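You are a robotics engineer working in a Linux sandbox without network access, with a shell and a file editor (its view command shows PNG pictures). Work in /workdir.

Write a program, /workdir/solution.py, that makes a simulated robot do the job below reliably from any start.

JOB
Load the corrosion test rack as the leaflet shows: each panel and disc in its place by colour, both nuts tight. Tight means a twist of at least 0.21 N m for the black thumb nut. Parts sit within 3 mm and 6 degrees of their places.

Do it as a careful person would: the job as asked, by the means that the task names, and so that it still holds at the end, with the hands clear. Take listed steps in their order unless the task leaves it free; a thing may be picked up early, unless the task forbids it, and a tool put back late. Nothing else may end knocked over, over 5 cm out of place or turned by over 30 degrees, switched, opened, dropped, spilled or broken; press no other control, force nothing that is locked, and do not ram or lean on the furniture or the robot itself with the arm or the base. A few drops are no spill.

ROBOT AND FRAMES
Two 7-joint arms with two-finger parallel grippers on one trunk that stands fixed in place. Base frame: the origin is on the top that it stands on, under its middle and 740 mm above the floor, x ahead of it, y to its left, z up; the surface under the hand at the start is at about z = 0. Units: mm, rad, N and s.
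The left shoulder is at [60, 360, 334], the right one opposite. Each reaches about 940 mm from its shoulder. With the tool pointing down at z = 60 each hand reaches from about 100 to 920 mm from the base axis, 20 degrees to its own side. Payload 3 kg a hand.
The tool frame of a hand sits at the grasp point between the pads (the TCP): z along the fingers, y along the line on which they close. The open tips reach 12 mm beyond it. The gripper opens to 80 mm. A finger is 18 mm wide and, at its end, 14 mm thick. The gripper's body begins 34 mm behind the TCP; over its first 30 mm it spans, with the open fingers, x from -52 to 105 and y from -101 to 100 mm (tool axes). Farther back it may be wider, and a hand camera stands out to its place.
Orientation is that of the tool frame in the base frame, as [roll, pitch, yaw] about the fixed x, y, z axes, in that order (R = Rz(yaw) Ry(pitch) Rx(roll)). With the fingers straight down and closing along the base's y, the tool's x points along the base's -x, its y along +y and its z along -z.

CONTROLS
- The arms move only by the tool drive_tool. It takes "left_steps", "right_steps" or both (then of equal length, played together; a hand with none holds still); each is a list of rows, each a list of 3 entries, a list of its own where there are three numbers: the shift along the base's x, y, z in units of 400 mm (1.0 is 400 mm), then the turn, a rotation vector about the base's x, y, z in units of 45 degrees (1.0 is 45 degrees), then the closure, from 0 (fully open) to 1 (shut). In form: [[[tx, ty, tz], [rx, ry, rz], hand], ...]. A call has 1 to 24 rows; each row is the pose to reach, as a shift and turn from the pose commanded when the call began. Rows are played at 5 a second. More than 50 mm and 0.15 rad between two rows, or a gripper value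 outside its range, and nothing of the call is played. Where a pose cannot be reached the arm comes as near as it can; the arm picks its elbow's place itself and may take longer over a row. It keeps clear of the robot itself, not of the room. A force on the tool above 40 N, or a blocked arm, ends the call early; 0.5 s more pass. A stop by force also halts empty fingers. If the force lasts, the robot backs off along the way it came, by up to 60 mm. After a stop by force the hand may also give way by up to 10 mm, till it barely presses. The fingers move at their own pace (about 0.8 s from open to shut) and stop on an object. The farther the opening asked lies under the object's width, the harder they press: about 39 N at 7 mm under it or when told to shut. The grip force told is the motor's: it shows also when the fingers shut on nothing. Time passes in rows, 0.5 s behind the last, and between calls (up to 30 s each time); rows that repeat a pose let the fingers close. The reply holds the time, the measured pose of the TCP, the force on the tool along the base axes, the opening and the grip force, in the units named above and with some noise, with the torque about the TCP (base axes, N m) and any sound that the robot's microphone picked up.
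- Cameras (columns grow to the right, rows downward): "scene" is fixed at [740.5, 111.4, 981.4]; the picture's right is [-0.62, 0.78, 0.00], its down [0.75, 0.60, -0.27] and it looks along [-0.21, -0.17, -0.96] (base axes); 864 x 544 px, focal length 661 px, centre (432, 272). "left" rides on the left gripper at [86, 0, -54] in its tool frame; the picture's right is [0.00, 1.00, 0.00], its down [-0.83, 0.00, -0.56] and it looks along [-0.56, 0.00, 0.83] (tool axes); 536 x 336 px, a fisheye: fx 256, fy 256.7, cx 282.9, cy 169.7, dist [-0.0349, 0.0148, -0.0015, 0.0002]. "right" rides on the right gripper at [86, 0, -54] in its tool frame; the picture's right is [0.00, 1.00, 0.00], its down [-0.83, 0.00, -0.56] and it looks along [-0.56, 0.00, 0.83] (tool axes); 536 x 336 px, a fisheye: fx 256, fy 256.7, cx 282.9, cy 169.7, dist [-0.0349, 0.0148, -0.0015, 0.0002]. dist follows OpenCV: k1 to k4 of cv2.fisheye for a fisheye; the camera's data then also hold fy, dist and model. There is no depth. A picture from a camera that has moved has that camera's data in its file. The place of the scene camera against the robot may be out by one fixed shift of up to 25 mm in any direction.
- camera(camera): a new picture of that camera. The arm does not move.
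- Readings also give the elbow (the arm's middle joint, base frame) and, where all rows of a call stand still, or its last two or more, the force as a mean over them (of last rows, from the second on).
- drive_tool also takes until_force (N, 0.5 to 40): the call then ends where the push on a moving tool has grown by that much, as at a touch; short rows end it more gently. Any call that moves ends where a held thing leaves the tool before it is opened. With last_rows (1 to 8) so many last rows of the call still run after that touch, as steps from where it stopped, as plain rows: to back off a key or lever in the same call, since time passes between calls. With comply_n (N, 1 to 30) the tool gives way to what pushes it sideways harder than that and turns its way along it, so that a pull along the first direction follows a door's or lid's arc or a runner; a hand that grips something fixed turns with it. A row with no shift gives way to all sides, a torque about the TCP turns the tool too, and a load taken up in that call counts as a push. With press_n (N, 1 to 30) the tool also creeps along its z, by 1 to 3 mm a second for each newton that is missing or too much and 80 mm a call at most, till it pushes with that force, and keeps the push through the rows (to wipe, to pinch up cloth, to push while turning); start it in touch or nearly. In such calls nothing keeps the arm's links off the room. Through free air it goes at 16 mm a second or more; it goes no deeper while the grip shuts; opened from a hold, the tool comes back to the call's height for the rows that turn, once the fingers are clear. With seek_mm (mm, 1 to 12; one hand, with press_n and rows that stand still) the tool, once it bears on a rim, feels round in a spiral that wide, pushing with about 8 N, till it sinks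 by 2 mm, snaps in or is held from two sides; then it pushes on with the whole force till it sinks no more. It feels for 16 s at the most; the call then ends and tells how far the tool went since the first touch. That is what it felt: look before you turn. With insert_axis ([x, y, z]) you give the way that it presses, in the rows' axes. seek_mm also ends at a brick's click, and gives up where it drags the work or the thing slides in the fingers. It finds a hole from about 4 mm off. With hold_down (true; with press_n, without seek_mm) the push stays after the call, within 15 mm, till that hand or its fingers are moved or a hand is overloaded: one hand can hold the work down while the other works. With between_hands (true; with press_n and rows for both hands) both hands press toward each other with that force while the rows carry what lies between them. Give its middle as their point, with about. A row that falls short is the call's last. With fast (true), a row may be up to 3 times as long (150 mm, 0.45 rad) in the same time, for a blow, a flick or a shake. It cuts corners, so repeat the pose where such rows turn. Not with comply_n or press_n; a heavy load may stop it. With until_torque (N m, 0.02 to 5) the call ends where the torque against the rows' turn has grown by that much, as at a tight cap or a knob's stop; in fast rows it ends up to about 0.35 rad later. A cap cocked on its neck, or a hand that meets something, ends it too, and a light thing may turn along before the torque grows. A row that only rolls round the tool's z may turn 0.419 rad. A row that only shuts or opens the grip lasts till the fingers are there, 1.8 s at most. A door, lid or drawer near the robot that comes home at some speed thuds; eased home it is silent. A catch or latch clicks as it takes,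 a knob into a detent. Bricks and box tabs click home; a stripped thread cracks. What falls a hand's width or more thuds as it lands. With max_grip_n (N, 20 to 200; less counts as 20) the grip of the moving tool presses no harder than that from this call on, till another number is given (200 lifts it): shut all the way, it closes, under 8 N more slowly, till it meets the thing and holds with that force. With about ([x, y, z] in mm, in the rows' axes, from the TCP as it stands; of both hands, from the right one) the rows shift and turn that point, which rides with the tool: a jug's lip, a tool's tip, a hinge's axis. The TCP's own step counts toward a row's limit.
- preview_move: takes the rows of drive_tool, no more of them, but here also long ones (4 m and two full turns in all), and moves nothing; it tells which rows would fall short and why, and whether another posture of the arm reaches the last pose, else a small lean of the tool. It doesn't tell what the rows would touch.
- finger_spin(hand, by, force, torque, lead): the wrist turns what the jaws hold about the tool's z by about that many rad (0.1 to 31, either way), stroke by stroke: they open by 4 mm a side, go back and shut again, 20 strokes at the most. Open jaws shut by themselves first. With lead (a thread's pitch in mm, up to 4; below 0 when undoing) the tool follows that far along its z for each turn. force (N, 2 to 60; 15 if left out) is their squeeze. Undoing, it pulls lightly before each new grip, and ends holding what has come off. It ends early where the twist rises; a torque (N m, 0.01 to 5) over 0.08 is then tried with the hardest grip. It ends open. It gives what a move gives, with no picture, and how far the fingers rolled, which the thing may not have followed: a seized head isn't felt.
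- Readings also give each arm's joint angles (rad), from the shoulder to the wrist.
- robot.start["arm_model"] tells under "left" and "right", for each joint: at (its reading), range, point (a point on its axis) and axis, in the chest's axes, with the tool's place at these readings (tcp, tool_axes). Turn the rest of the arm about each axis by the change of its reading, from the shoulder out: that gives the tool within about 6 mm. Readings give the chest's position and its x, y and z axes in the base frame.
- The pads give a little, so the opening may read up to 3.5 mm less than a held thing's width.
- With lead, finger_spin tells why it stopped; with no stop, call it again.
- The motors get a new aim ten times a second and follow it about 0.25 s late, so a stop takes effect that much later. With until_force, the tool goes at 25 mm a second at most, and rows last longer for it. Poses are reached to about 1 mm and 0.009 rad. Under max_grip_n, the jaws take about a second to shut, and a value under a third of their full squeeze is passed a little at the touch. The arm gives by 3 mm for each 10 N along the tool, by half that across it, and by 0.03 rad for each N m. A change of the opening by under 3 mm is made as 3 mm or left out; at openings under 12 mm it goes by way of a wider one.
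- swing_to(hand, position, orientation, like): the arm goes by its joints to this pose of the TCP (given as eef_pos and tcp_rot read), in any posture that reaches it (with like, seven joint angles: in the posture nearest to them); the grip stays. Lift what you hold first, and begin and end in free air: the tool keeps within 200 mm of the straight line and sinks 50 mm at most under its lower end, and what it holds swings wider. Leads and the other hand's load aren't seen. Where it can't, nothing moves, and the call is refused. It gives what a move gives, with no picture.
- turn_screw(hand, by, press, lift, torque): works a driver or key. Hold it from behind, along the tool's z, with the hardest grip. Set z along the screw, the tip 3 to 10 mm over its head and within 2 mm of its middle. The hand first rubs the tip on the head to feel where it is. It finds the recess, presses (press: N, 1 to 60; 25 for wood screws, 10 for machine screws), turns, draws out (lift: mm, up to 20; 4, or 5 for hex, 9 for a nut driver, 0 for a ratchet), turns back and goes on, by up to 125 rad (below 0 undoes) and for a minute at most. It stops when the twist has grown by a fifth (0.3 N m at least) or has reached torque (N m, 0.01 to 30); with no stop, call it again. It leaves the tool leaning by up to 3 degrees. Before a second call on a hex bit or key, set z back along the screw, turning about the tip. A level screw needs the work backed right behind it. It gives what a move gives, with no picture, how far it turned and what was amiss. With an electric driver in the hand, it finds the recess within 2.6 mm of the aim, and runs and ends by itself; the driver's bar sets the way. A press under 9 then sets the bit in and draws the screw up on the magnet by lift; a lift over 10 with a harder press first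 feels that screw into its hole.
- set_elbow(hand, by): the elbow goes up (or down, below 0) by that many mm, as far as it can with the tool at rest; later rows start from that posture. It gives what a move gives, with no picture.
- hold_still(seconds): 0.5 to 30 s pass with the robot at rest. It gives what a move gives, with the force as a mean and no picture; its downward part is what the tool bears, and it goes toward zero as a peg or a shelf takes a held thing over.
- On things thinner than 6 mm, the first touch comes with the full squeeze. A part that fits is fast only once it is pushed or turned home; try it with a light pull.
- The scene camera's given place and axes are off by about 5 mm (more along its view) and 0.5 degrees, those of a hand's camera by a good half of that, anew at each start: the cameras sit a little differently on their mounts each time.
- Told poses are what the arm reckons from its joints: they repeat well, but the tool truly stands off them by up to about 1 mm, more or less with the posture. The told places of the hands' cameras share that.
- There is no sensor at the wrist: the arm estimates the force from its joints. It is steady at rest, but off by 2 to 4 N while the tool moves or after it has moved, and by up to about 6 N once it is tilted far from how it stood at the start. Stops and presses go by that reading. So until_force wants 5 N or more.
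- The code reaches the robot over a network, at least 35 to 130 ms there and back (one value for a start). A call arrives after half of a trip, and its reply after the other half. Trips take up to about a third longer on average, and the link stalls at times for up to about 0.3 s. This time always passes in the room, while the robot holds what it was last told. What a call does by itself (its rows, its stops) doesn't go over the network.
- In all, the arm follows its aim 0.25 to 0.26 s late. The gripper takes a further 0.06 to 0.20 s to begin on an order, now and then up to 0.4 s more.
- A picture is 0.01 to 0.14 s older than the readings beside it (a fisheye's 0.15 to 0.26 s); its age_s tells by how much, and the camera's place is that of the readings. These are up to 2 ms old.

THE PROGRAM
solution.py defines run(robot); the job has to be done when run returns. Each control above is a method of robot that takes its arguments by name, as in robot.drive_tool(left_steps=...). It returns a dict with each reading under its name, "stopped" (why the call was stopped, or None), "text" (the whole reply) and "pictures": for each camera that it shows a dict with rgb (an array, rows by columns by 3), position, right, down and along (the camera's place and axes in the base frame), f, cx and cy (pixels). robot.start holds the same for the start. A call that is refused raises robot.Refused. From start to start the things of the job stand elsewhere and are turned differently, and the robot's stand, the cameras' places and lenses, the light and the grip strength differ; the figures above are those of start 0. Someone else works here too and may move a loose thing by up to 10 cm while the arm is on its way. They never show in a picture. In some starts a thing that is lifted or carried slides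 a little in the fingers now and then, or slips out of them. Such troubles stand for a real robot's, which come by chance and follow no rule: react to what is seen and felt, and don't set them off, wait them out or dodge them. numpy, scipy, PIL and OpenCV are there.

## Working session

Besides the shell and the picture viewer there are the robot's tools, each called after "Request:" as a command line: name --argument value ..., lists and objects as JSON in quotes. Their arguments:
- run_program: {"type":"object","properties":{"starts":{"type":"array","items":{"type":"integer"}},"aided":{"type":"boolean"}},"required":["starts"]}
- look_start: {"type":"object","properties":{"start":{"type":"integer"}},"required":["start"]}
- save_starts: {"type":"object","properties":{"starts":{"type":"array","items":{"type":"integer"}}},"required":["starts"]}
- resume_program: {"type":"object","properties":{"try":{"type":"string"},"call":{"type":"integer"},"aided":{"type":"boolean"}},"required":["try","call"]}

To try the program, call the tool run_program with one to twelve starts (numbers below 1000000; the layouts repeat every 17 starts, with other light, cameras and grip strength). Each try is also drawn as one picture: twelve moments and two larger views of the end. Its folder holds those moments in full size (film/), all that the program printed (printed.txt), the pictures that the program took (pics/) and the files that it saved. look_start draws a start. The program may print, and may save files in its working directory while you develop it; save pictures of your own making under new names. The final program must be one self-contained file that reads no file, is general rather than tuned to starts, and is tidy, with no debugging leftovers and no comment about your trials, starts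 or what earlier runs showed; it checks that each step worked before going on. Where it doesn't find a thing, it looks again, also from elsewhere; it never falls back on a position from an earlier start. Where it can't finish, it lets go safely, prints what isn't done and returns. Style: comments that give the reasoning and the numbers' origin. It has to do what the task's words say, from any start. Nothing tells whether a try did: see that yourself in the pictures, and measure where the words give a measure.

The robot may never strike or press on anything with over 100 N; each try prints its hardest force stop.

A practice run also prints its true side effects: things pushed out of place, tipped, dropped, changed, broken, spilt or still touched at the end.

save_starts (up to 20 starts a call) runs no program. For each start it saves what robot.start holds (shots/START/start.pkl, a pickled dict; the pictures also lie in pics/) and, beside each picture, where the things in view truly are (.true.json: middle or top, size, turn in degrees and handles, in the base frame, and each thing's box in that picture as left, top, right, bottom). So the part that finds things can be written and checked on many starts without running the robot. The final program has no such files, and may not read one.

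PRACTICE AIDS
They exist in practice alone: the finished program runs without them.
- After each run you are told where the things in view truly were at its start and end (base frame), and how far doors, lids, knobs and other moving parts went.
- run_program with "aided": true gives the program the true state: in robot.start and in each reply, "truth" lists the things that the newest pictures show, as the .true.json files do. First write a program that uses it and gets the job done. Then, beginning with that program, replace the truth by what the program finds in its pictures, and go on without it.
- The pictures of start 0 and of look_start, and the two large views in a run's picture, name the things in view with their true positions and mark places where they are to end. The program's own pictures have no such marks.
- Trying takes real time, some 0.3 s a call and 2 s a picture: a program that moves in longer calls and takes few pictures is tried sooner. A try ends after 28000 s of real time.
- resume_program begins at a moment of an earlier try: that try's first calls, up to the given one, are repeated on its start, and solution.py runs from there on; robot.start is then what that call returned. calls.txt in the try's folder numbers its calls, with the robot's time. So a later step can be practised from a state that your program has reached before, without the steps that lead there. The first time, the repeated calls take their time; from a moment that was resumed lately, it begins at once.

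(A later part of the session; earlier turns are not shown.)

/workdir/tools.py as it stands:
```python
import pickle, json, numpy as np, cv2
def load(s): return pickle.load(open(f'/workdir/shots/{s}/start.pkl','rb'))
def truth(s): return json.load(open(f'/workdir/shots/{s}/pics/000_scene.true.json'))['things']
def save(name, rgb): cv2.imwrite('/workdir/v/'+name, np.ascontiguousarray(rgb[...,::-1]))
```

View /workdir/v/m0.png

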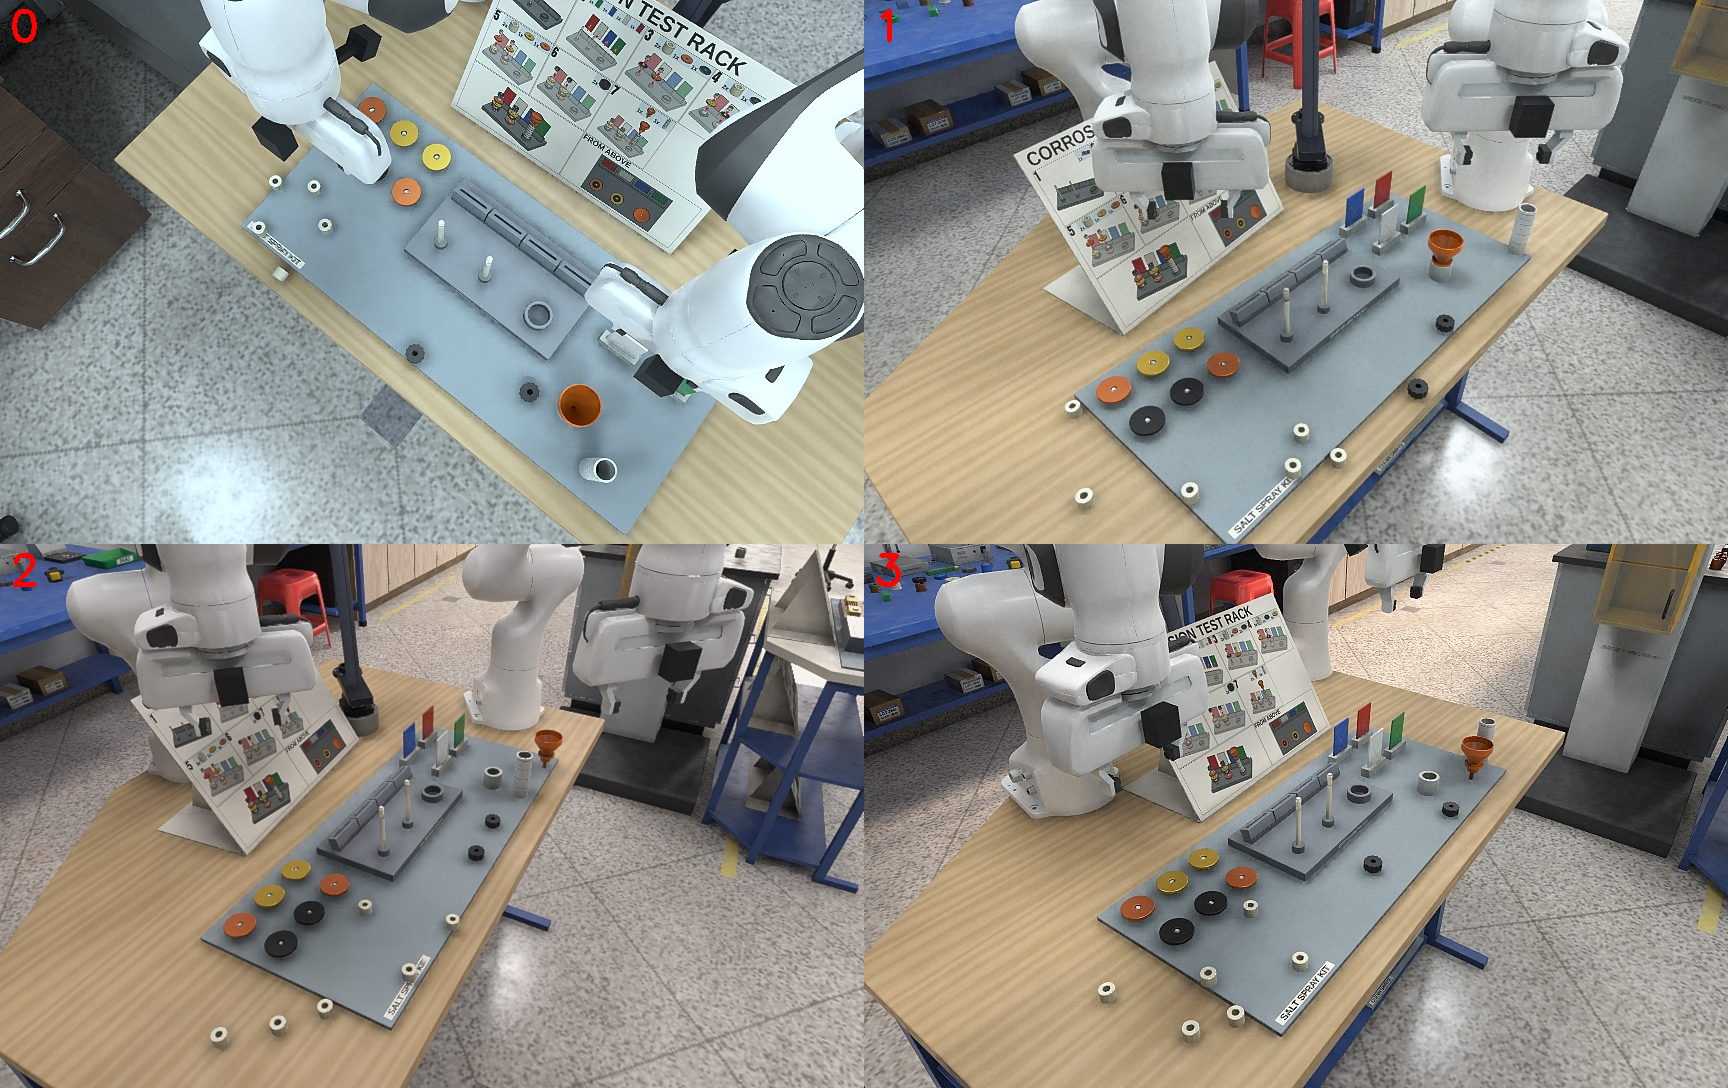

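View /workdir/v/m1.png

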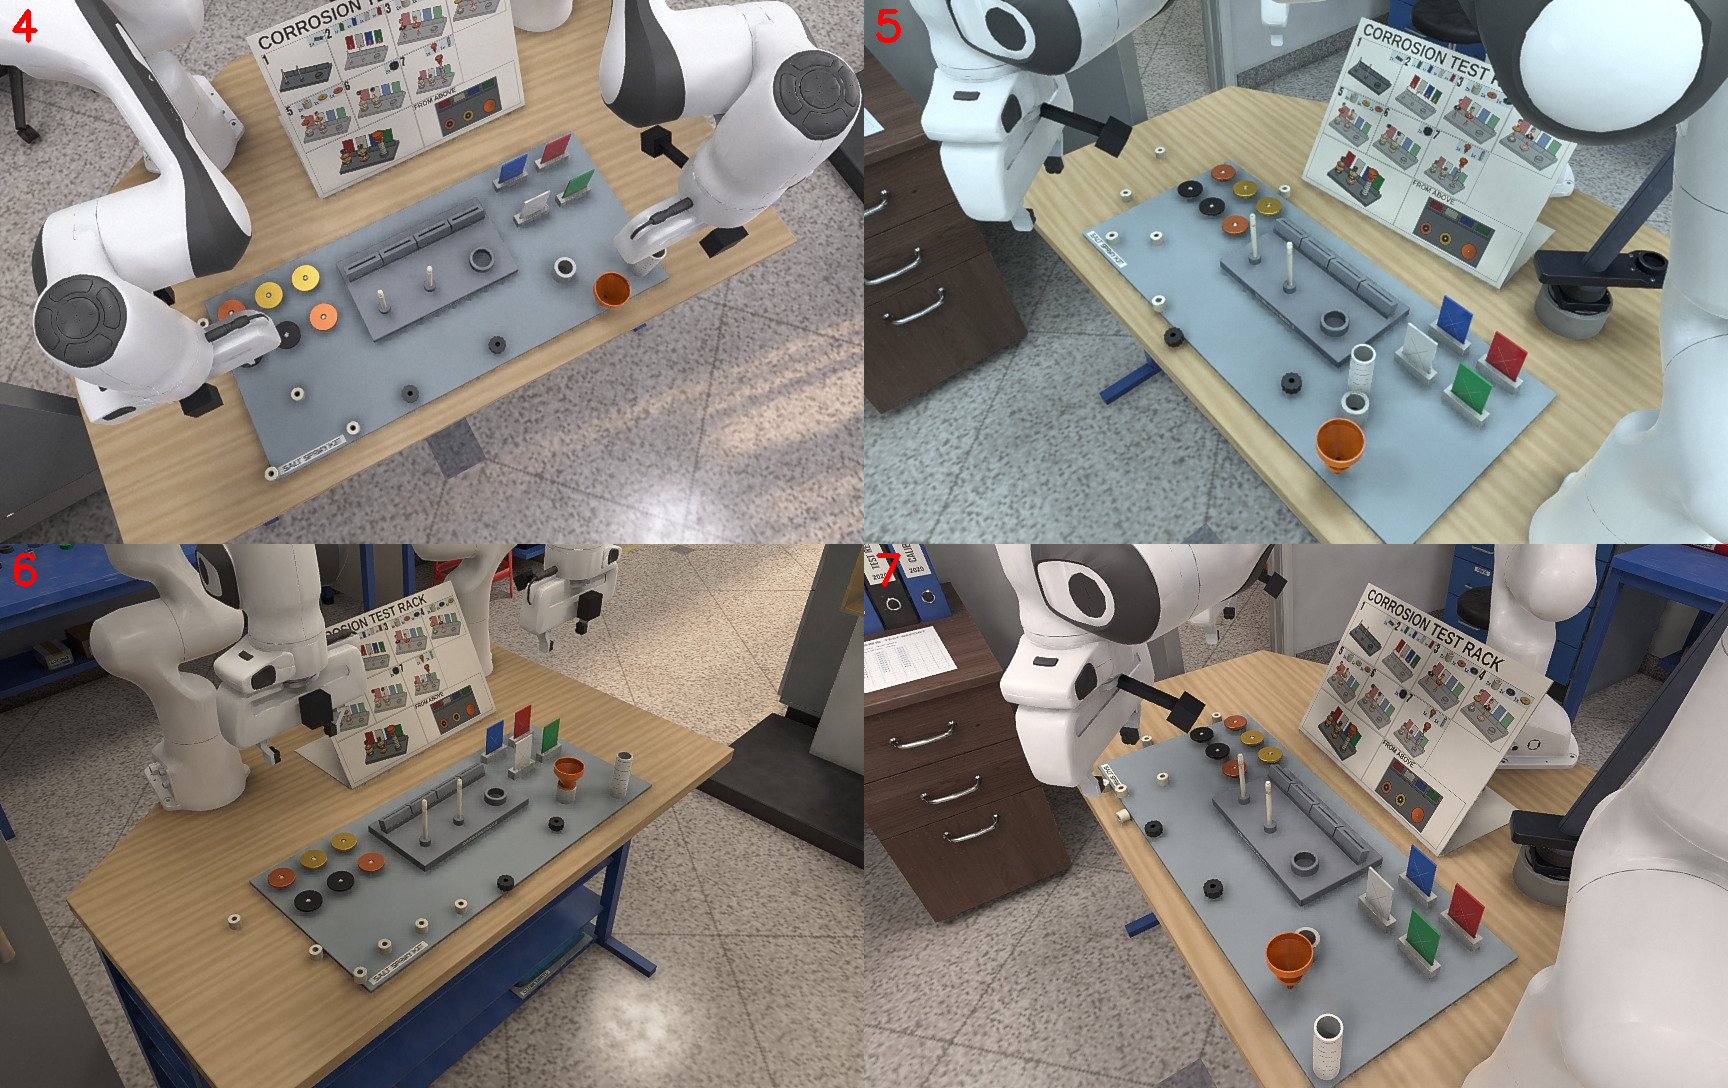

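View /workdir/v/m2.png

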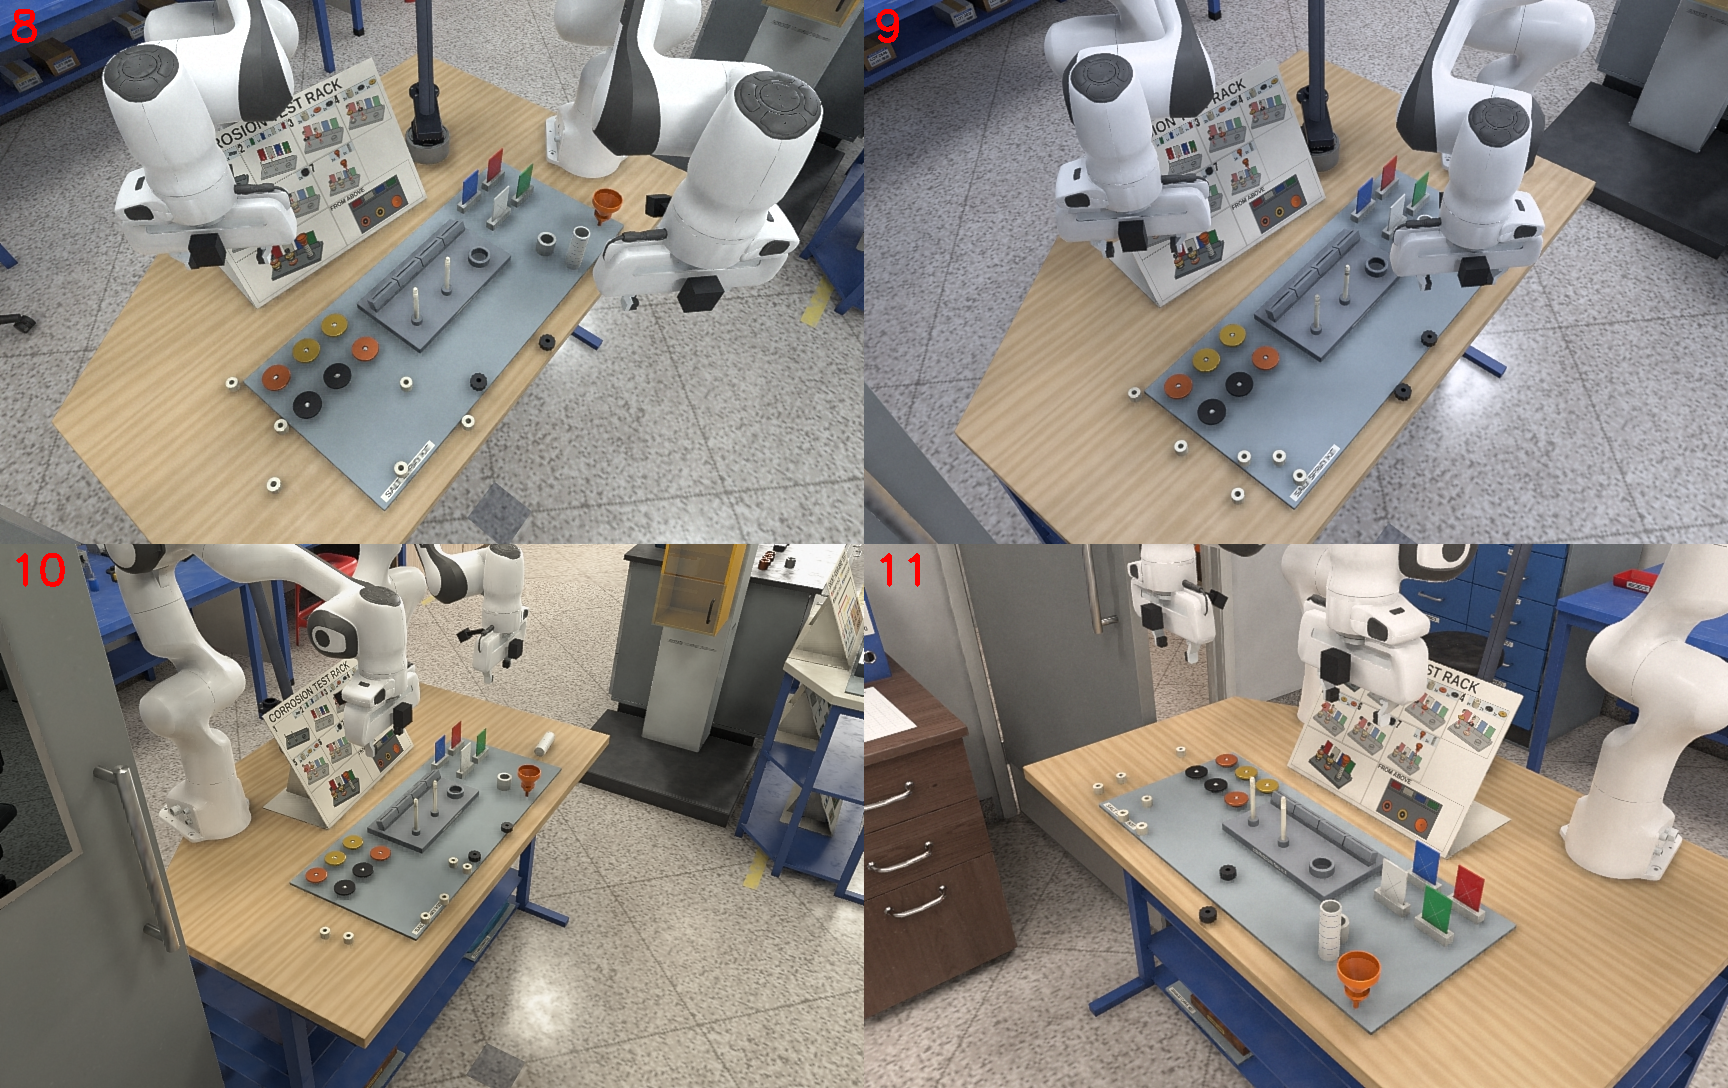

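View /workdir/v/m3.png

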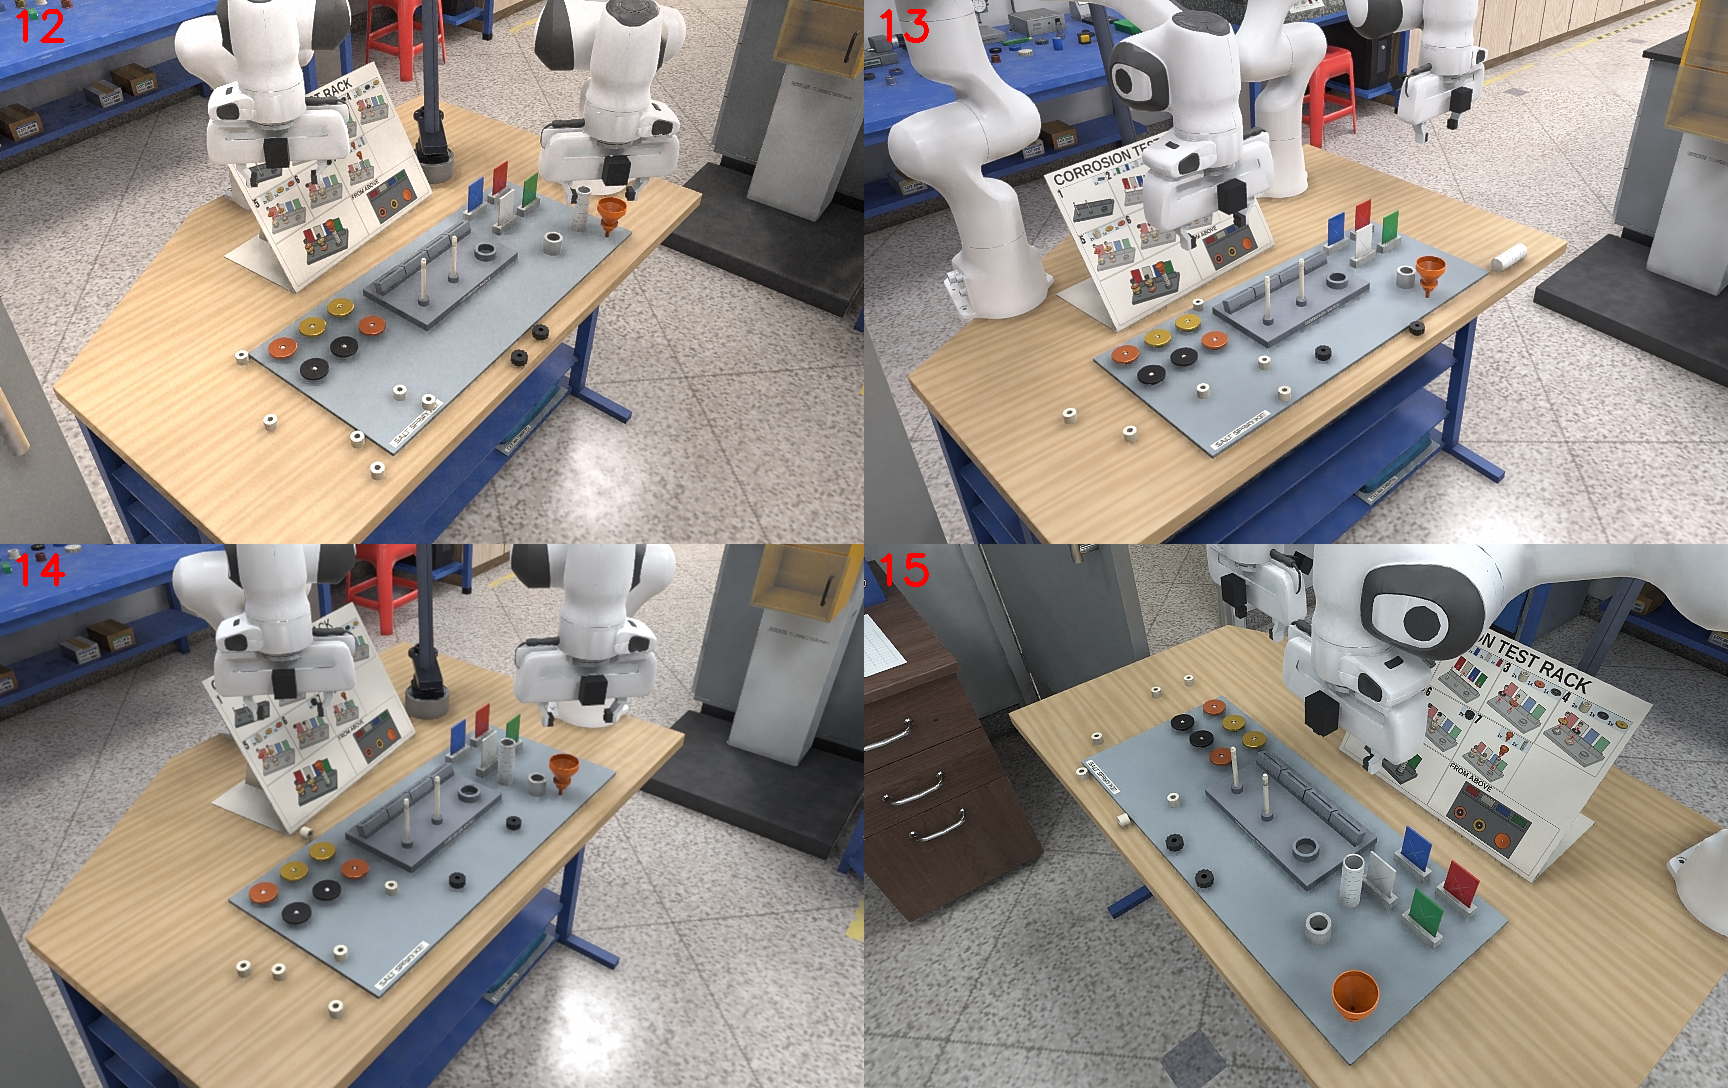

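```bash
cd /workdir; python3 -c "
from tools import *
for s in range(17):
    T={}
    for c in ('scene','left','right'):
        for t in json.load(open(f'shots/{s}/pics/000_{c}.true.json'))['things']:
            T[(t['name'],tuple(t['centre']))]=t
    T=list(T.values())
    b=[t for t in T if t['name'].startswith('blue')][0]
    r=[t for t in T if t['name'].startswith('red')][0]
    cu=sorted([t for t in T if t['name'].startswith('copper')],key=lambda t:-np.linalg.norm(np.subtract(t['centre'],r['centre'])))[0]
    v=np.subtract(r['centre'],cu['centre'])[:2]; a=np.arctan2(v[1],v[0])-np.arctan2(612,-5)
    R=np.array([[np.cos(a),-np.sin(a)],[np.sin(a),np.cos(a)]])
    o=np.array(r['centre'][:2])-R@[385-500,300]
    print(s,'yaw',round(np.degrees(a),1),'origin',o.round(), set(t['name'] for t in T if not any(k in t['name'] for k in ('disc','panel','spacer'))), len(T))
    for t in T:
        if 'spacer' in t['name']: print('     ',t['centre'],(R.T@(np.array(t['centre'][:2])-o)).round(),t['tilt'],t['foot_top_z'])
"
python3 -c "
from tools import *
a=load(4)['pictures']['scene']['rgb'][0:200,240:540]
save('leaf4.png',cv2.resize(a,None,fx=5,fy=5,interpolation=cv2.INTER_CUBIC))
"
```

```text
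0 yaw 0.0 origin [500.   0.] set() 16
      [400.0, -403.0, 8.0] [-100. -403.] 0 [0.0, 16.0]
      [548.0, -297.0, 16.0] [  48. -297.] 0 [8.0, 24.0]
      [651.0, -318.0, 16.0] [ 151. -318.] 0 [8.0, 24.0]
      [579.0, -349.0, 16.0] [  79. -349.] 0 [8.0, 24.0]
      [684.0, -247.0, 9.0] [ 184. -247.] 90 [-4.0, 22.0]
      [585.0, -242.0, 16.0] [  85. -242.] 0 [8.0, 24.0]
1 yaw 45.0 origin [424.   0.] set() 16
      [590.0, -350.0, 8.0] [-131. -365.] 0 [0.0, 16.0]
      [645.0, -47.0, 16.0] [ 123. -189.] 0 [8.0, 24.0]
      [722.0, -305.0, 8.0] [  -5. -426.] 0 [0.0, 16.0]
      [678.0, -2.0, 8.0] [ 178. -181.] 0 [0.0, 16.0]
      [696.0, -59.0, 16.0] [ 150. -234.] 0 [8.0, 24.0]
      [724.0, -181.0, 16.0] [  84. -340.] 0 [8.0, 24.0]
2 yaw 45.0 origin [424.   0.] set() 16
      [736.0, -334.0, 8.0] [ -16. -457.] 0 [0.0, 16.0]
      [586.0, -117.0, 16.0] [  31. -197.] 0 [8.0, 24.0]
      [742.0, -264.0, 8.0] [  38. -411.] 0 [0.0, 16.0]
      [721.0, -87.0, 16.0] [ 148. -271.] 0 [8.0, 24.0]
      [654.0, -1.0, 16.0] [ 162. -163.] 0 [8.0, 24.0]
      [736.0, -204.0, 8.0] [  76. -365.] 0 [0.0, 16.0]
3 yaw 0.0 origin [ 500. -200.] set() 16
      [548.0, -542.0, 16.0] [  48. -342.] 0 [8.0, 24.0]
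      [608.0, -562.0, 8.0] [ 108. -362.] 0 [0.0, 16.0]
      [461.0, -627.0, 8.0] [ -39. -427.] 0 [0.0, 16.0]
      [625.0, -457.0, 16.0] [ 125. -257.] 0 [8.0, 24.0]
      [580.0, -607.0, 8.0] [  80. -407.] 0 [0.0, 16.0]
      [515.0, -420.0, 16.0] [  15. -220.] 0 [8.0, 24.0]
4 yaw 0.0 origin [ 500. -100.] set() 16
      [384.0, -462.0, 8.0] [-116. -362.] 0 [0.0, 16.0]
      [648.0, -311.0, 16.0] [ 148. -211.] 0 [8.0, 24.0]
      [561.0, -367.0, 16.0] [  61. -267.] 0 [8.0, 24.0]
      [653.0, -449.0, 16.0] [ 153. -349.] 0 [8.0, 24.0]
      [393.0, -512.0, 8.0] [-107. -412.] 0 [0.0, 16.0]
      [453.0, -509.0, 8.0] [ -47. -409.] 0 [0.0, 16.0]
5 yaw 45.0 origin [424.   0.] set() 16
      [727.0, -109.0, 16.0] [ 137. -291.] 0 [8.0, 24.0]
      [450.0, -263.0, 8.0] [-168. -204.] 0 [0.0, 16.0]
      [736.0, -232.0, 8.0] [  56. -384.] 0 [0.0, 16.0]
      [619.0, 30.0, 16.0] [ 159. -116.] 0 [8.0, 24.0]
      [701.0, -369.0, 8.0] [ -65. -457.] 0 [0.0, 16.0]
      [653.0, -113.0, 16.0] [  82. -242.] 0 [8.0, 24.0]
6 yaw 0.0 origin [ 500. -100.] set() 16
      [638.0, -446.0, 16.0] [ 138. -346.] 0 [8.0, 24.0]
      [622.0, -385.0, 16.0] [ 122. -285.] 0 [8.0, 24.0]
      [630.0, -316.0, 16.0] [ 130. -216.] 0 [8.0, 24.0]
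      [412.0, -518.0, 8.0] [ -88. -418.] 0 [0.0, 16.0]
      [643.0, -242.0, 16.0] [ 143. -142.] 0 [8.0, 24.0]
      [553.0, -463.0, 8.0] [  53. -363.] 0 [0.0, 16.0]
7 yaw 45.0 origin [424.   0.] set() 16
      [746.0, -73.0, 8.0] [ 176. -279.] 0 [0.0, 16.0]
      [723.0, -217.0, 8.0] [  58. -365.] 0 [0.0, 16.0]
      [615.0, -324.0, 8.0] [ -94. -364.] 0 [0.0, 16.0]
      [703.0, -57.0, 16.0] [ 157. -237.] 0 [8.0, 24.0]
      [644.0, -101.0, 16.0] [  84. -227.] 0 [8.0, 24.0]
      [679.0, -3.0, 9.0] [ 178. -182.] 90 [-4.0, 22.0]
8 yaw 45.0 origin [424.   0.] set() 16
      [739.0, -290.0, 8.0] [  17. -428.] 0 [0.0, 16.0]
      [567.0, -372.0, 8.0] [-162. -364.] 0 [0.0, 16.0]
      [649.0, -286.0, 8.0] [ -44. -361.] 0 [0.0, 16.0]
      [735.0, -103.0, 16.0] [ 147. -293.] 0 [8.0, 24.0]
      [598.0, -87.0, 16.0] [  61. -184.] 0 [8.0, 24.0]
      [669.0, 5.0, 8.0] [ 176. -169.] 0 [0.0, 16.0]
9 yaw 45.0 origin [424.   0.] set() 16
      [710.0, -146.0, 16.0] [  99. -305.] 0 [8.0, 24.0]
      [761.0, -212.0, 8.0] [  88. -388.] 0 [0.0, 16.0]
      [745.0, -118.0, 16.0] [ 143. -310.] 0 [8.0, 24.0]
      [569.0, -371.0, 8.0] [-160. -365.] 0 [0.0, 16.0]
      [705.0, -199.0, 16.0] [  58. -339.] 0 [8.0, 24.0]
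      [673.0, -295.0, 8.0] [ -33. -384.] 0 [0.0, 16.0]
10 yaw 0.0 origin [ 500. -100.] set() 16
      [551.0, -517.0, 8.0] [  51. -417.] 0 [0.0, 16.0]
      [653.0, -223.0, 16.0] [ 153. -123.] 0 [8.0, 24.0]
      [659.0, -332.0, 16.0] [ 159. -232.] 0 [8.0, 24.0]
      [617.0, -221.0, 16.0] [ 117. -121.] 0 [8.0, 24.0]
      [503.0, -530.0, 8.0] [   3. -430.] 0 [0.0, 16.0]
      [655.0, -399.0, 16.0] [ 155. -299.] 0 [8.0, 24.0]
11 yaw 0.0 origin [500.   0.] set() 16
      [597.0, -284.0, 16.0] [  97. -284.] 0 [8.0, 24.0]
      [652.0, -212.0, 16.0] [ 152. -212.] 0 [8.0, 24.0]
      [432.0, -419.0, 8.0] [ -68. -419.] 0 [0.0, 16.0]
      [639.0, -396.0, 8.0] [ 139. -396.] 0 [0.0, 16.0]
      [656.0, -270.0, 16.0] [ 156. -270.] 0 [8.0, 24.0]
      [584.0, -404.0, 8.0] [  84. -404.] 0 [0.0, 16.0]
12 yaw 45.0 origin [424.   0.] set() 16
      [573.0, -364.0, 8.0] [-152. -363.] 0 [0.0, 16.0]
      [816.0, -154.0, 8.0] [ 168. -386.] 0 [0.0, 16.0]
      [680.0, -115.0, 16.0] [  99. -262.] 0 [8.0, 24.0]
      [714.0, -308.0, 8.0] [ -13. -423.] 0 [0.0, 16.0]
      [704.0, -73.0, 16.0] [ 146. -249.] 0 [8.0, 24.0]
      [758.0, -181.0, 8.0] [ 108. -364.] 0 [0.0, 16.0]
13 yaw 0.0 origin [500.   0.] set() 16
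      [356.0, -130.0, 16.0] [-144. -130.] 0 [8.0, 24.0]
      [447.0, -452.0, 8.0] [ -53. -452.] 0 [0.0, 16.0]
      [569.0, -159.0, 16.0] [  69. -159.] 0 [8.0, 24.0]
      [545.0, -408.0, 8.0] [  45. -408.] 0 [0.0, 16.0]
      [648.0, -189.0, 16.0] [ 148. -189.] 0 [8.0, 24.0]
      [553.0, -276.0, 16.0] [  53. -276.] 0 [8.0, 24.0]
14 yaw 45.0 origin [459. -36.] set() 16
      [839.0, -225.0, 8.0] [ 135. -402.] 0 [0.0, 16.0]
      [745.0, -216.0, 16.0] [  75. -329.] 0 [8.0, 24.0]
      [762.0, -305.0, 8.0] [  24. -404.] 0 [0.0, 16.0]
      [443.0, -269.0, 9.0] [-176. -153.] 90 [-4.0, 22.0]
      [750.0, -355.0, 8.0] [ -20. -431.] 0 [0.0, 16.0]
      [614.0, -132.0, 16.0] [  41. -177.] 0 [8.0, 24.0]
15 yaw 0.0 origin [ 500. -200.] set() 16
      [591.0, -344.0, 16.0] [  91. -144.] 0 [8.0, 24.0]
      [678.0, -364.0, 9.0] [ 178. -164.] 90 [-4.0, 22.0]
      [612.0, -587.0, 8.0] [ 112. -387.] 0 [0.0, 16.0]
      [370.0, -637.0, 8.0] [-130. -437.] 0 [0.0, 16.0]
      [446.0, -645.0, 8.0] [ -54. -445.] 0 [0.0, 16.0]
      [679.0, -513.0, 8.0] [ 179. -313.] 0 [0.0, 16.0]
16 yaw 45.0 origin [459. -36.] set() 16
      [654.0, -148.0, 16.0] [  58. -217.] 0 [8.0, 24.0]
      [412.0, -241.0, 9.0] [-179. -112.] 90 [-4.0, 22.0]
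      [693.0, -65.0, 16.0] [ 145. -186.] 0 [8.0, 24.0]
      [713.0, -154.0, 16.0] [  96. -263.] 0 [8.0, 24.0]
      [625.0, -40.0, 16.0] [ 114. -120.] 0 [8.0, 24.0]
      [787.0, -319.0, 8.0] [  31. -432.] 0 [0.0, 16.0]
```

View /workdir/v/leaf4.png

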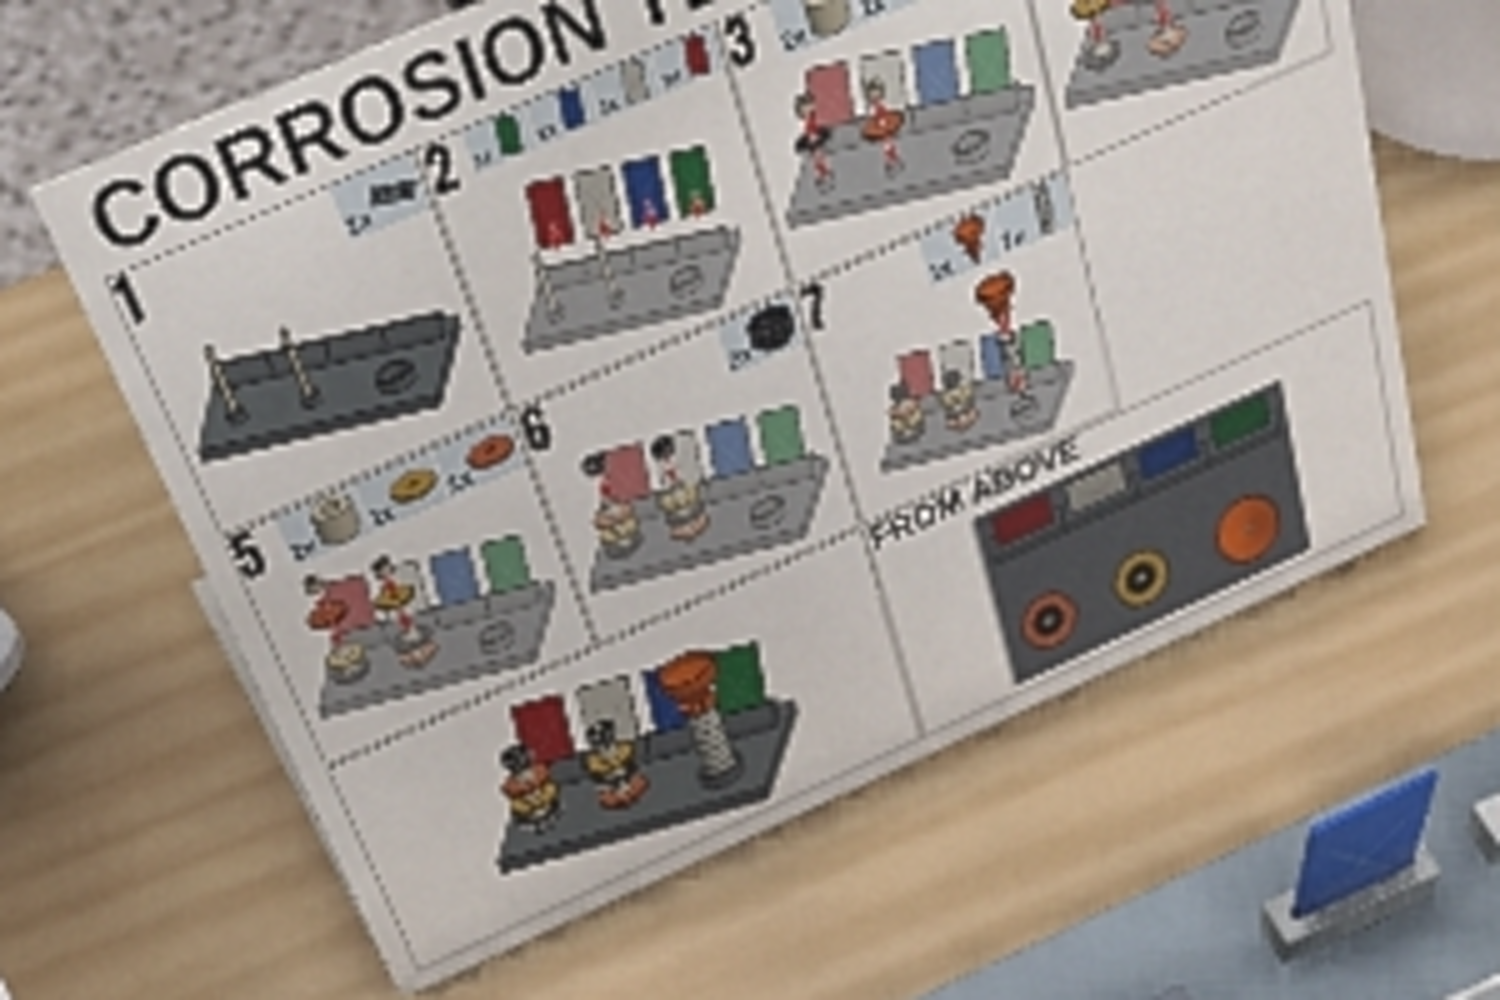

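```bash
cd /workdir; mkdir -p exp; cat > exp/base.py <<'E'
import numpy as np, cv2, pickle, time
from scipy.spatial.transform import Rotation as Rot
def rz(a): return Rot.from_euler('z',a,degrees=True).as_matrix()
def ry(a): return Rot.from_euler('y',a,degrees=True).as_matrix()
def rx(a): return Rot.from_euler('x',a,degrees=True).as_matrix()
DOWN=np.diag([-1.,1,-1])
def ori(yaw=0,tilt=0): return rz(yaw)@ry(tilt)@DOWN
class Arm:
    def __init__(s,robot,name):
        s.r=robot; s.n=name; s.last=robot.start; s.sync(); s.c=1-robot.start[name+'_finger_gap']/80
        if s.c<0.02: s.c=0
    def sync(s):
        s.p=s.pos(); s.R=s.rot()
    def pos(s): return np.array(s.last[s.n+'_eef_pos'],float)
    def rot(s): return Rot.from_euler('xyz',s.last[s.n+'_tcp_rot']).as_matrix()
    def go(s,p=None,R=None,c=None,step=45,hold=0,show=True,**kw):
        p=s.p if p is None else np.array(p,float); R=s.R if R is None else R; c=s.c if c is None else c
        d=p-s.p; w=Rot.from_matrix(R@s.R.T).as_rotvec()
        n=max(1,int(np.ceil(max(np.linalg.norm(d)/step,np.linalg.norm(w)/0.14))))
        if n+hold>24:
            s.go(s.p+d/2,Rot.from_rotvec(w/2).as_matrix()@s.R,c,step,0,show,**kw); return s.go(p,R,c,step,hold,show,**kw)
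        rows=[[(d*k/n/400).tolist(),(w*k/n/(np.pi/4)).tolist(),float(c)] for k in list(range(1,n+1))+[n]*hold]
        t=time.time()
        s.last=s.r.drive_tool(**{s.n+'_steps':rows},**kw)
        s.p,s.R,s.c=p,R,c
        if show: print(s.n,'t',s.last['t'],'go',p.round(1),'err',(s.pos()-p).round(1),Rot.from_matrix(s.rot()@R.T).as_rotvec().round(3),'F',s.last[s.n+'_contact_force'],'gap',s.last[s.n+'_finger_gap'],s.last[s.n+'_gripper_force'],'stop',s.last['stopped'],list(s.last['pictures']),round(time.time()-t,1))
        if s.last['stopped']: s.sync()
        return s.last
    def shot(s,name,cam=None):
        cam=cam or s.n
        r=s.r.camera(camera=cam); p=dict(r['pictures'][cam]); p['tcp']=s.pos(); p['R']=s.rot()
        pickle.dump(p,open(name+'.pkl','wb')); return p
E
cat > exp/e1.py <<'E'
def run(robot):
    R=Arm(robot,'right'); L=Arm(robot,'left')
    r=L.go([520,400,300]); print(r['text']); print(r.keys())
    r=robot.camera(camera='left'); print(r['text']); print(r.keys())
    R.go([560,-100,300],ori(90))
    R.go([440,-100,260],ori(179,0))
    R.go([400,-80,230],ori(179,-20)); R.shot('leafA')
    R.go([300,-110,260],ori(179,-15)); R.shot('leafB')
    R.go([300,10,260],ori(179,-15)); R.shot('leafC')
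    R.go([360,10,180],ori(179,-15)); R.shot('leafD')
    R.go([360,-110,180],ori(179,-15)); R.shot('leafE')
    R.go([500,-100,260],ori(90))
    R.shot('scene','scene')
E
cat exp/base.py exp/e1.py > solution.py
```

```text
(no output)
```

Request:
run_program --starts '[0]'

```text
start 0: the program ran to its end; ended at 17 s after 16 calls; force stops 0; side effects: none; picture: runs/003_start0/film.png
truly, at the start (base frame, mm): steel disc middle [465.0, -246.0, 20.0], turned 90.0 degrees; nylon spacer middle [400.0, -403.0, 8.0], turned -45.0 degrees; copper disc middle [390.0, -312.0, 20.0], turned 90.0 degrees; nylon spacer middle [548.0, -297.0, 16.0], turned -133.0 degrees; brass disc middle [390.0, -180.0, 20.0], turned 90.0 degrees; nylon spacer middle [651.0, -318.0, 16.0], turned -135.0 degrees; steel disc middle [465.0, -312.0, 20.0], turned 90.0 degrees; nylon spacer middle [579.0, -349.0, 16.0], turned -101.0 degrees; copper disc middle [465.0, -180.0, 20.0], turned 90.0 degrees; nylon spacer middle [684.0, -247.0, 9.0], turned -86.0 degrees; brass disc middle [390.0, -246.0, 20.0], turned 90.0 degrees; nylon spacer middle [585.0, -242.0, 16.0], turned 155.0 degrees; red scribed panel middle [385.0, 300.0, 48.0], turned 90.0 degrees; white scribed panel middle [460.0, 215.0, 48.0], turned 90.0 degrees; blue scribed panel middle [385.0, 215.0, 48.0], turned 90.0 degrees; green scribed panel middle [460.0, 300.0, 48.0], turned 90.0 degrees
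truly, at the end (base frame, mm): steel disc middle [465.0, -246.0, 20.0], turned 90.0 degrees; nylon spacer middle [400.0, -403.0, 8.0], turned -45.0 degrees; copper disc middle [390.0, -312.0, 20.0], turned 90.0 degrees; nylon spacer middle [548.0, -297.0, 16.0], turned -133.0 degrees; brass disc middle [390.0, -180.0, 20.0], turned 90.0 degrees; nylon spacer middle [651.0, -318.0, 16.0], turned -135.0 degrees; steel disc middle [465.0, -312.0, 20.0], turned 90.0 degrees; nylon spacer middle [579.0, -349.0, 16.0], turned -101.0 degrees; copper disc middle [465.0, -180.0, 20.0], turned 90.0 degrees; nylon spacer middle [684.0, -247.0, 9.0], turned -86.0 degrees; brass disc middle [390.0, -246.0, 20.0], turned 90.0 degrees; nylon spacer middle [585.0, -242.0, 16.0], turned 155.0 degrees; red scribed panel middle [385.0, 300.0, 48.0], turned 90.0 degrees; white scribed panel middle [460.0, 215.0, 48.0], turned 90.0 degrees; blue scribed panel middle [385.0, 215.0, 48.0], turned 90.0 degrees; green scribed panel middle [460.0, 300.0, 48.0], turned 90.0 degrees
left t 1.6 go [520. 400. 300.] err [-0.5  0.3  0.3] [-0.001 -0.    -0.001] F [0.3, -0.6, 0.4] gap 80.0 0.0 stop None [] 1.1
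t: 1.6
left_eef_pos: [519.5, 400.3, 300.3]
left_tcp_rot: [-3.14, 0.0, -3.141]
left_contact_force: [0.3, -0.6, 0.4]
left_torque: [0.12, -0.09, 0.09]
left_finger_gap: 80.0
left_gripper_force: 0.0
left_joint angles: [0.051, -0.222, -0.134, 2.402, -0.033, 0.96, -0.061]
left_elbow: [71.1, 370.0, 659.9]
right_eef_pos: [566.2, -211.6, 320.2]
right_tcp_rot: [3.142, 0.0, 3.141]
right_contact_force: [-0.5, -0.3, -0.3]
right_torque: [-0.01, -0.07, -0.02]
right_finger_gap: 80.0
right_gripper_force: 0.1
right_joint angles: [0.197, -0.047, 0.087, 2.157, 0.005, 1.03, 0.281]
right_elbow: [124.9, -340.1, 654.1]
left joints allow a turn about the tool's z of: [3.665, -2.094]
chest position: [0.0, -0.0, 333.9]
chest axes: [[1.0, 0.0001, 0.0], [-0.0001, 1.0, 0.0], [0.0, 0.0, 1.0]]
dict_keys(['stopped', 'text', 't', 'left_eef_pos', 'left_tcp_rot', 'left_contact_force', 'left_torque', 'left_finger_gap', 'left_gripper_force', 'left_joint angles', 'left_elbow', 'right_eef_pos', 'right_tcp_rot', 'right_contact_force', 'right_torque', 'right_finger_gap', 'right_gripper_force', 'right_joint angles', 'right_elbow', "left joints allow a turn about the tool's z of", 'chest position', 'chest axes', 'pictures'])
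taken
dict_keys(['stopped', 'text', 'taken', 'pictures'])
right t 4.7 go [ 560. -100.  300.] err [0.1 0.3 0.3] [ 0.002 -0.002  0.004] F [-0.5, 0.5, -2.2] gap 80.0 0.1 stop None [] 2.0
right t 7.7 go [ 440. -100.  260.] err [0.  0.1 0.1] [ 0.002 -0.003  0.003] F [-1.6, -0.4, -2.9] gap 80.0 0.1 stop None [] 2.0
right t 8.8 go [400. -80. 230.] err [0.1 0.3 0.3] [ 0.002  0.002 -0.001] F [0.9, 1.5, -1.8] gap 80.0 0.1 stop None [] 1.0
right t 10.1 go [ 300. -110.  260.] err [-0.1 -0.1 -0.7] [ 0.003 -0.002 -0.004] F [-1.3, 0.2, -3.2] gap 80.0 0.1 stop None [] 0.8
right t 11.3 go [300.  10. 260.] err [-0.4  0.4  0.2] [-0.003  0.001  0.004] F [-0.2, 0.8, -4.4] gap 80.0 0.1 stop None [] 0.8
right t 12.6 go [360.  10. 180.] err [ 0.5  0.3 -0.7] [0.001 0.005 0.003] F [-1.3, 1.0, -3.5] gap 80.0 0.0 stop None [] 0.8
right t 13.9 go [ 360. -110.  180.] err [-0.1 -1.  -0.1] [0.005 0.001 0.002] F [-2.0, 0.6, -3.6] gap 80.0 0.1 stop None [] 0.9
right t 16.9 go [ 500. -100.  260.] err [ 0.2 -0.4  0.3] [ 0.005  0.001 -0.006] F [-1.4, 0.0, -3.0] gap 80.0 0.1 stop None [] 2.0
```

```bash
cd /workdir; ls -R runs/003_start0; cat runs/003_start0/calls.txt; cat >> tools.py <<'E'
def pk(f): return pickle.load(open(f,'rb'))
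def montage(ims, name, cols=2, scale=1.0):
    ims=[cv2.resize(i,None,fx=scale,fy=scale,interpolation=cv2.INTER_CUBIC) for i in ims]
    h=max(i.shape[0] for i in ims); w=max(i.shape[1] for i in ims)
    rows=(len(ims)+cols-1)//cols
    M=np.zeros((rows*h,cols*w,3),np.uint8)
    for k,i in enumerate(ims): M[k//cols*h:k//cols*h+i.shape[0],k%cols*w:k%cols*w+i.shape[1]]=i
    save(name,M)
E
python3 -c "
from tools import *
montage([pk(f'runs/003_start0/leaf{k}.pkl')['rgb'][::-1,::-1] for k in 'ABCDE'],'a.png',2,1.3)"
```

```text
runs/003_start0:
calls.txt
film
film.png
leafA.pkl
leafB.pkl
leafC.pkl
leafD.pkl
leafE.pkl
pics
printed.txt
scene.pkl
solution.py

runs/003_start0/film:
00_0s.png
01_0s.png
02_8s.png
03_8s.png
04_8s.png
05_13s.png
06_13s.png
07_17s.png
08_17s.png
09_17s.png
10_17s.png
11_17s.png

runs/003_start0/pics:
000_left.json
000_left.png
000_right.json
000_right.png
000_scene.json
000_scene.png
002_left.json
002_left.png
007_right.json
007_right.png
009_right.json
009_right.png
011_right.json
011_right.png
013_right.json
013_right.png
016_right.json
016_right.png
018_scene.json
018_scene.png
1 1.6 s drive_tool
2 1.7 s camera
3 4.7 s drive_tool
4 7.7 s drive_tool
5 8.8 s drive_tool
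6 8.9 s camera
7 10.1 s drive_tool
8 10.2 s camera
9 11.3 s drive_tool
10 11.4 s camera
11 12.6 s drive_tool
12 12.7 s camera
13 13.9 s drive_tool
14 13.9 s camera
15 16.9 s drive_tool
16 17.0 s camera
```

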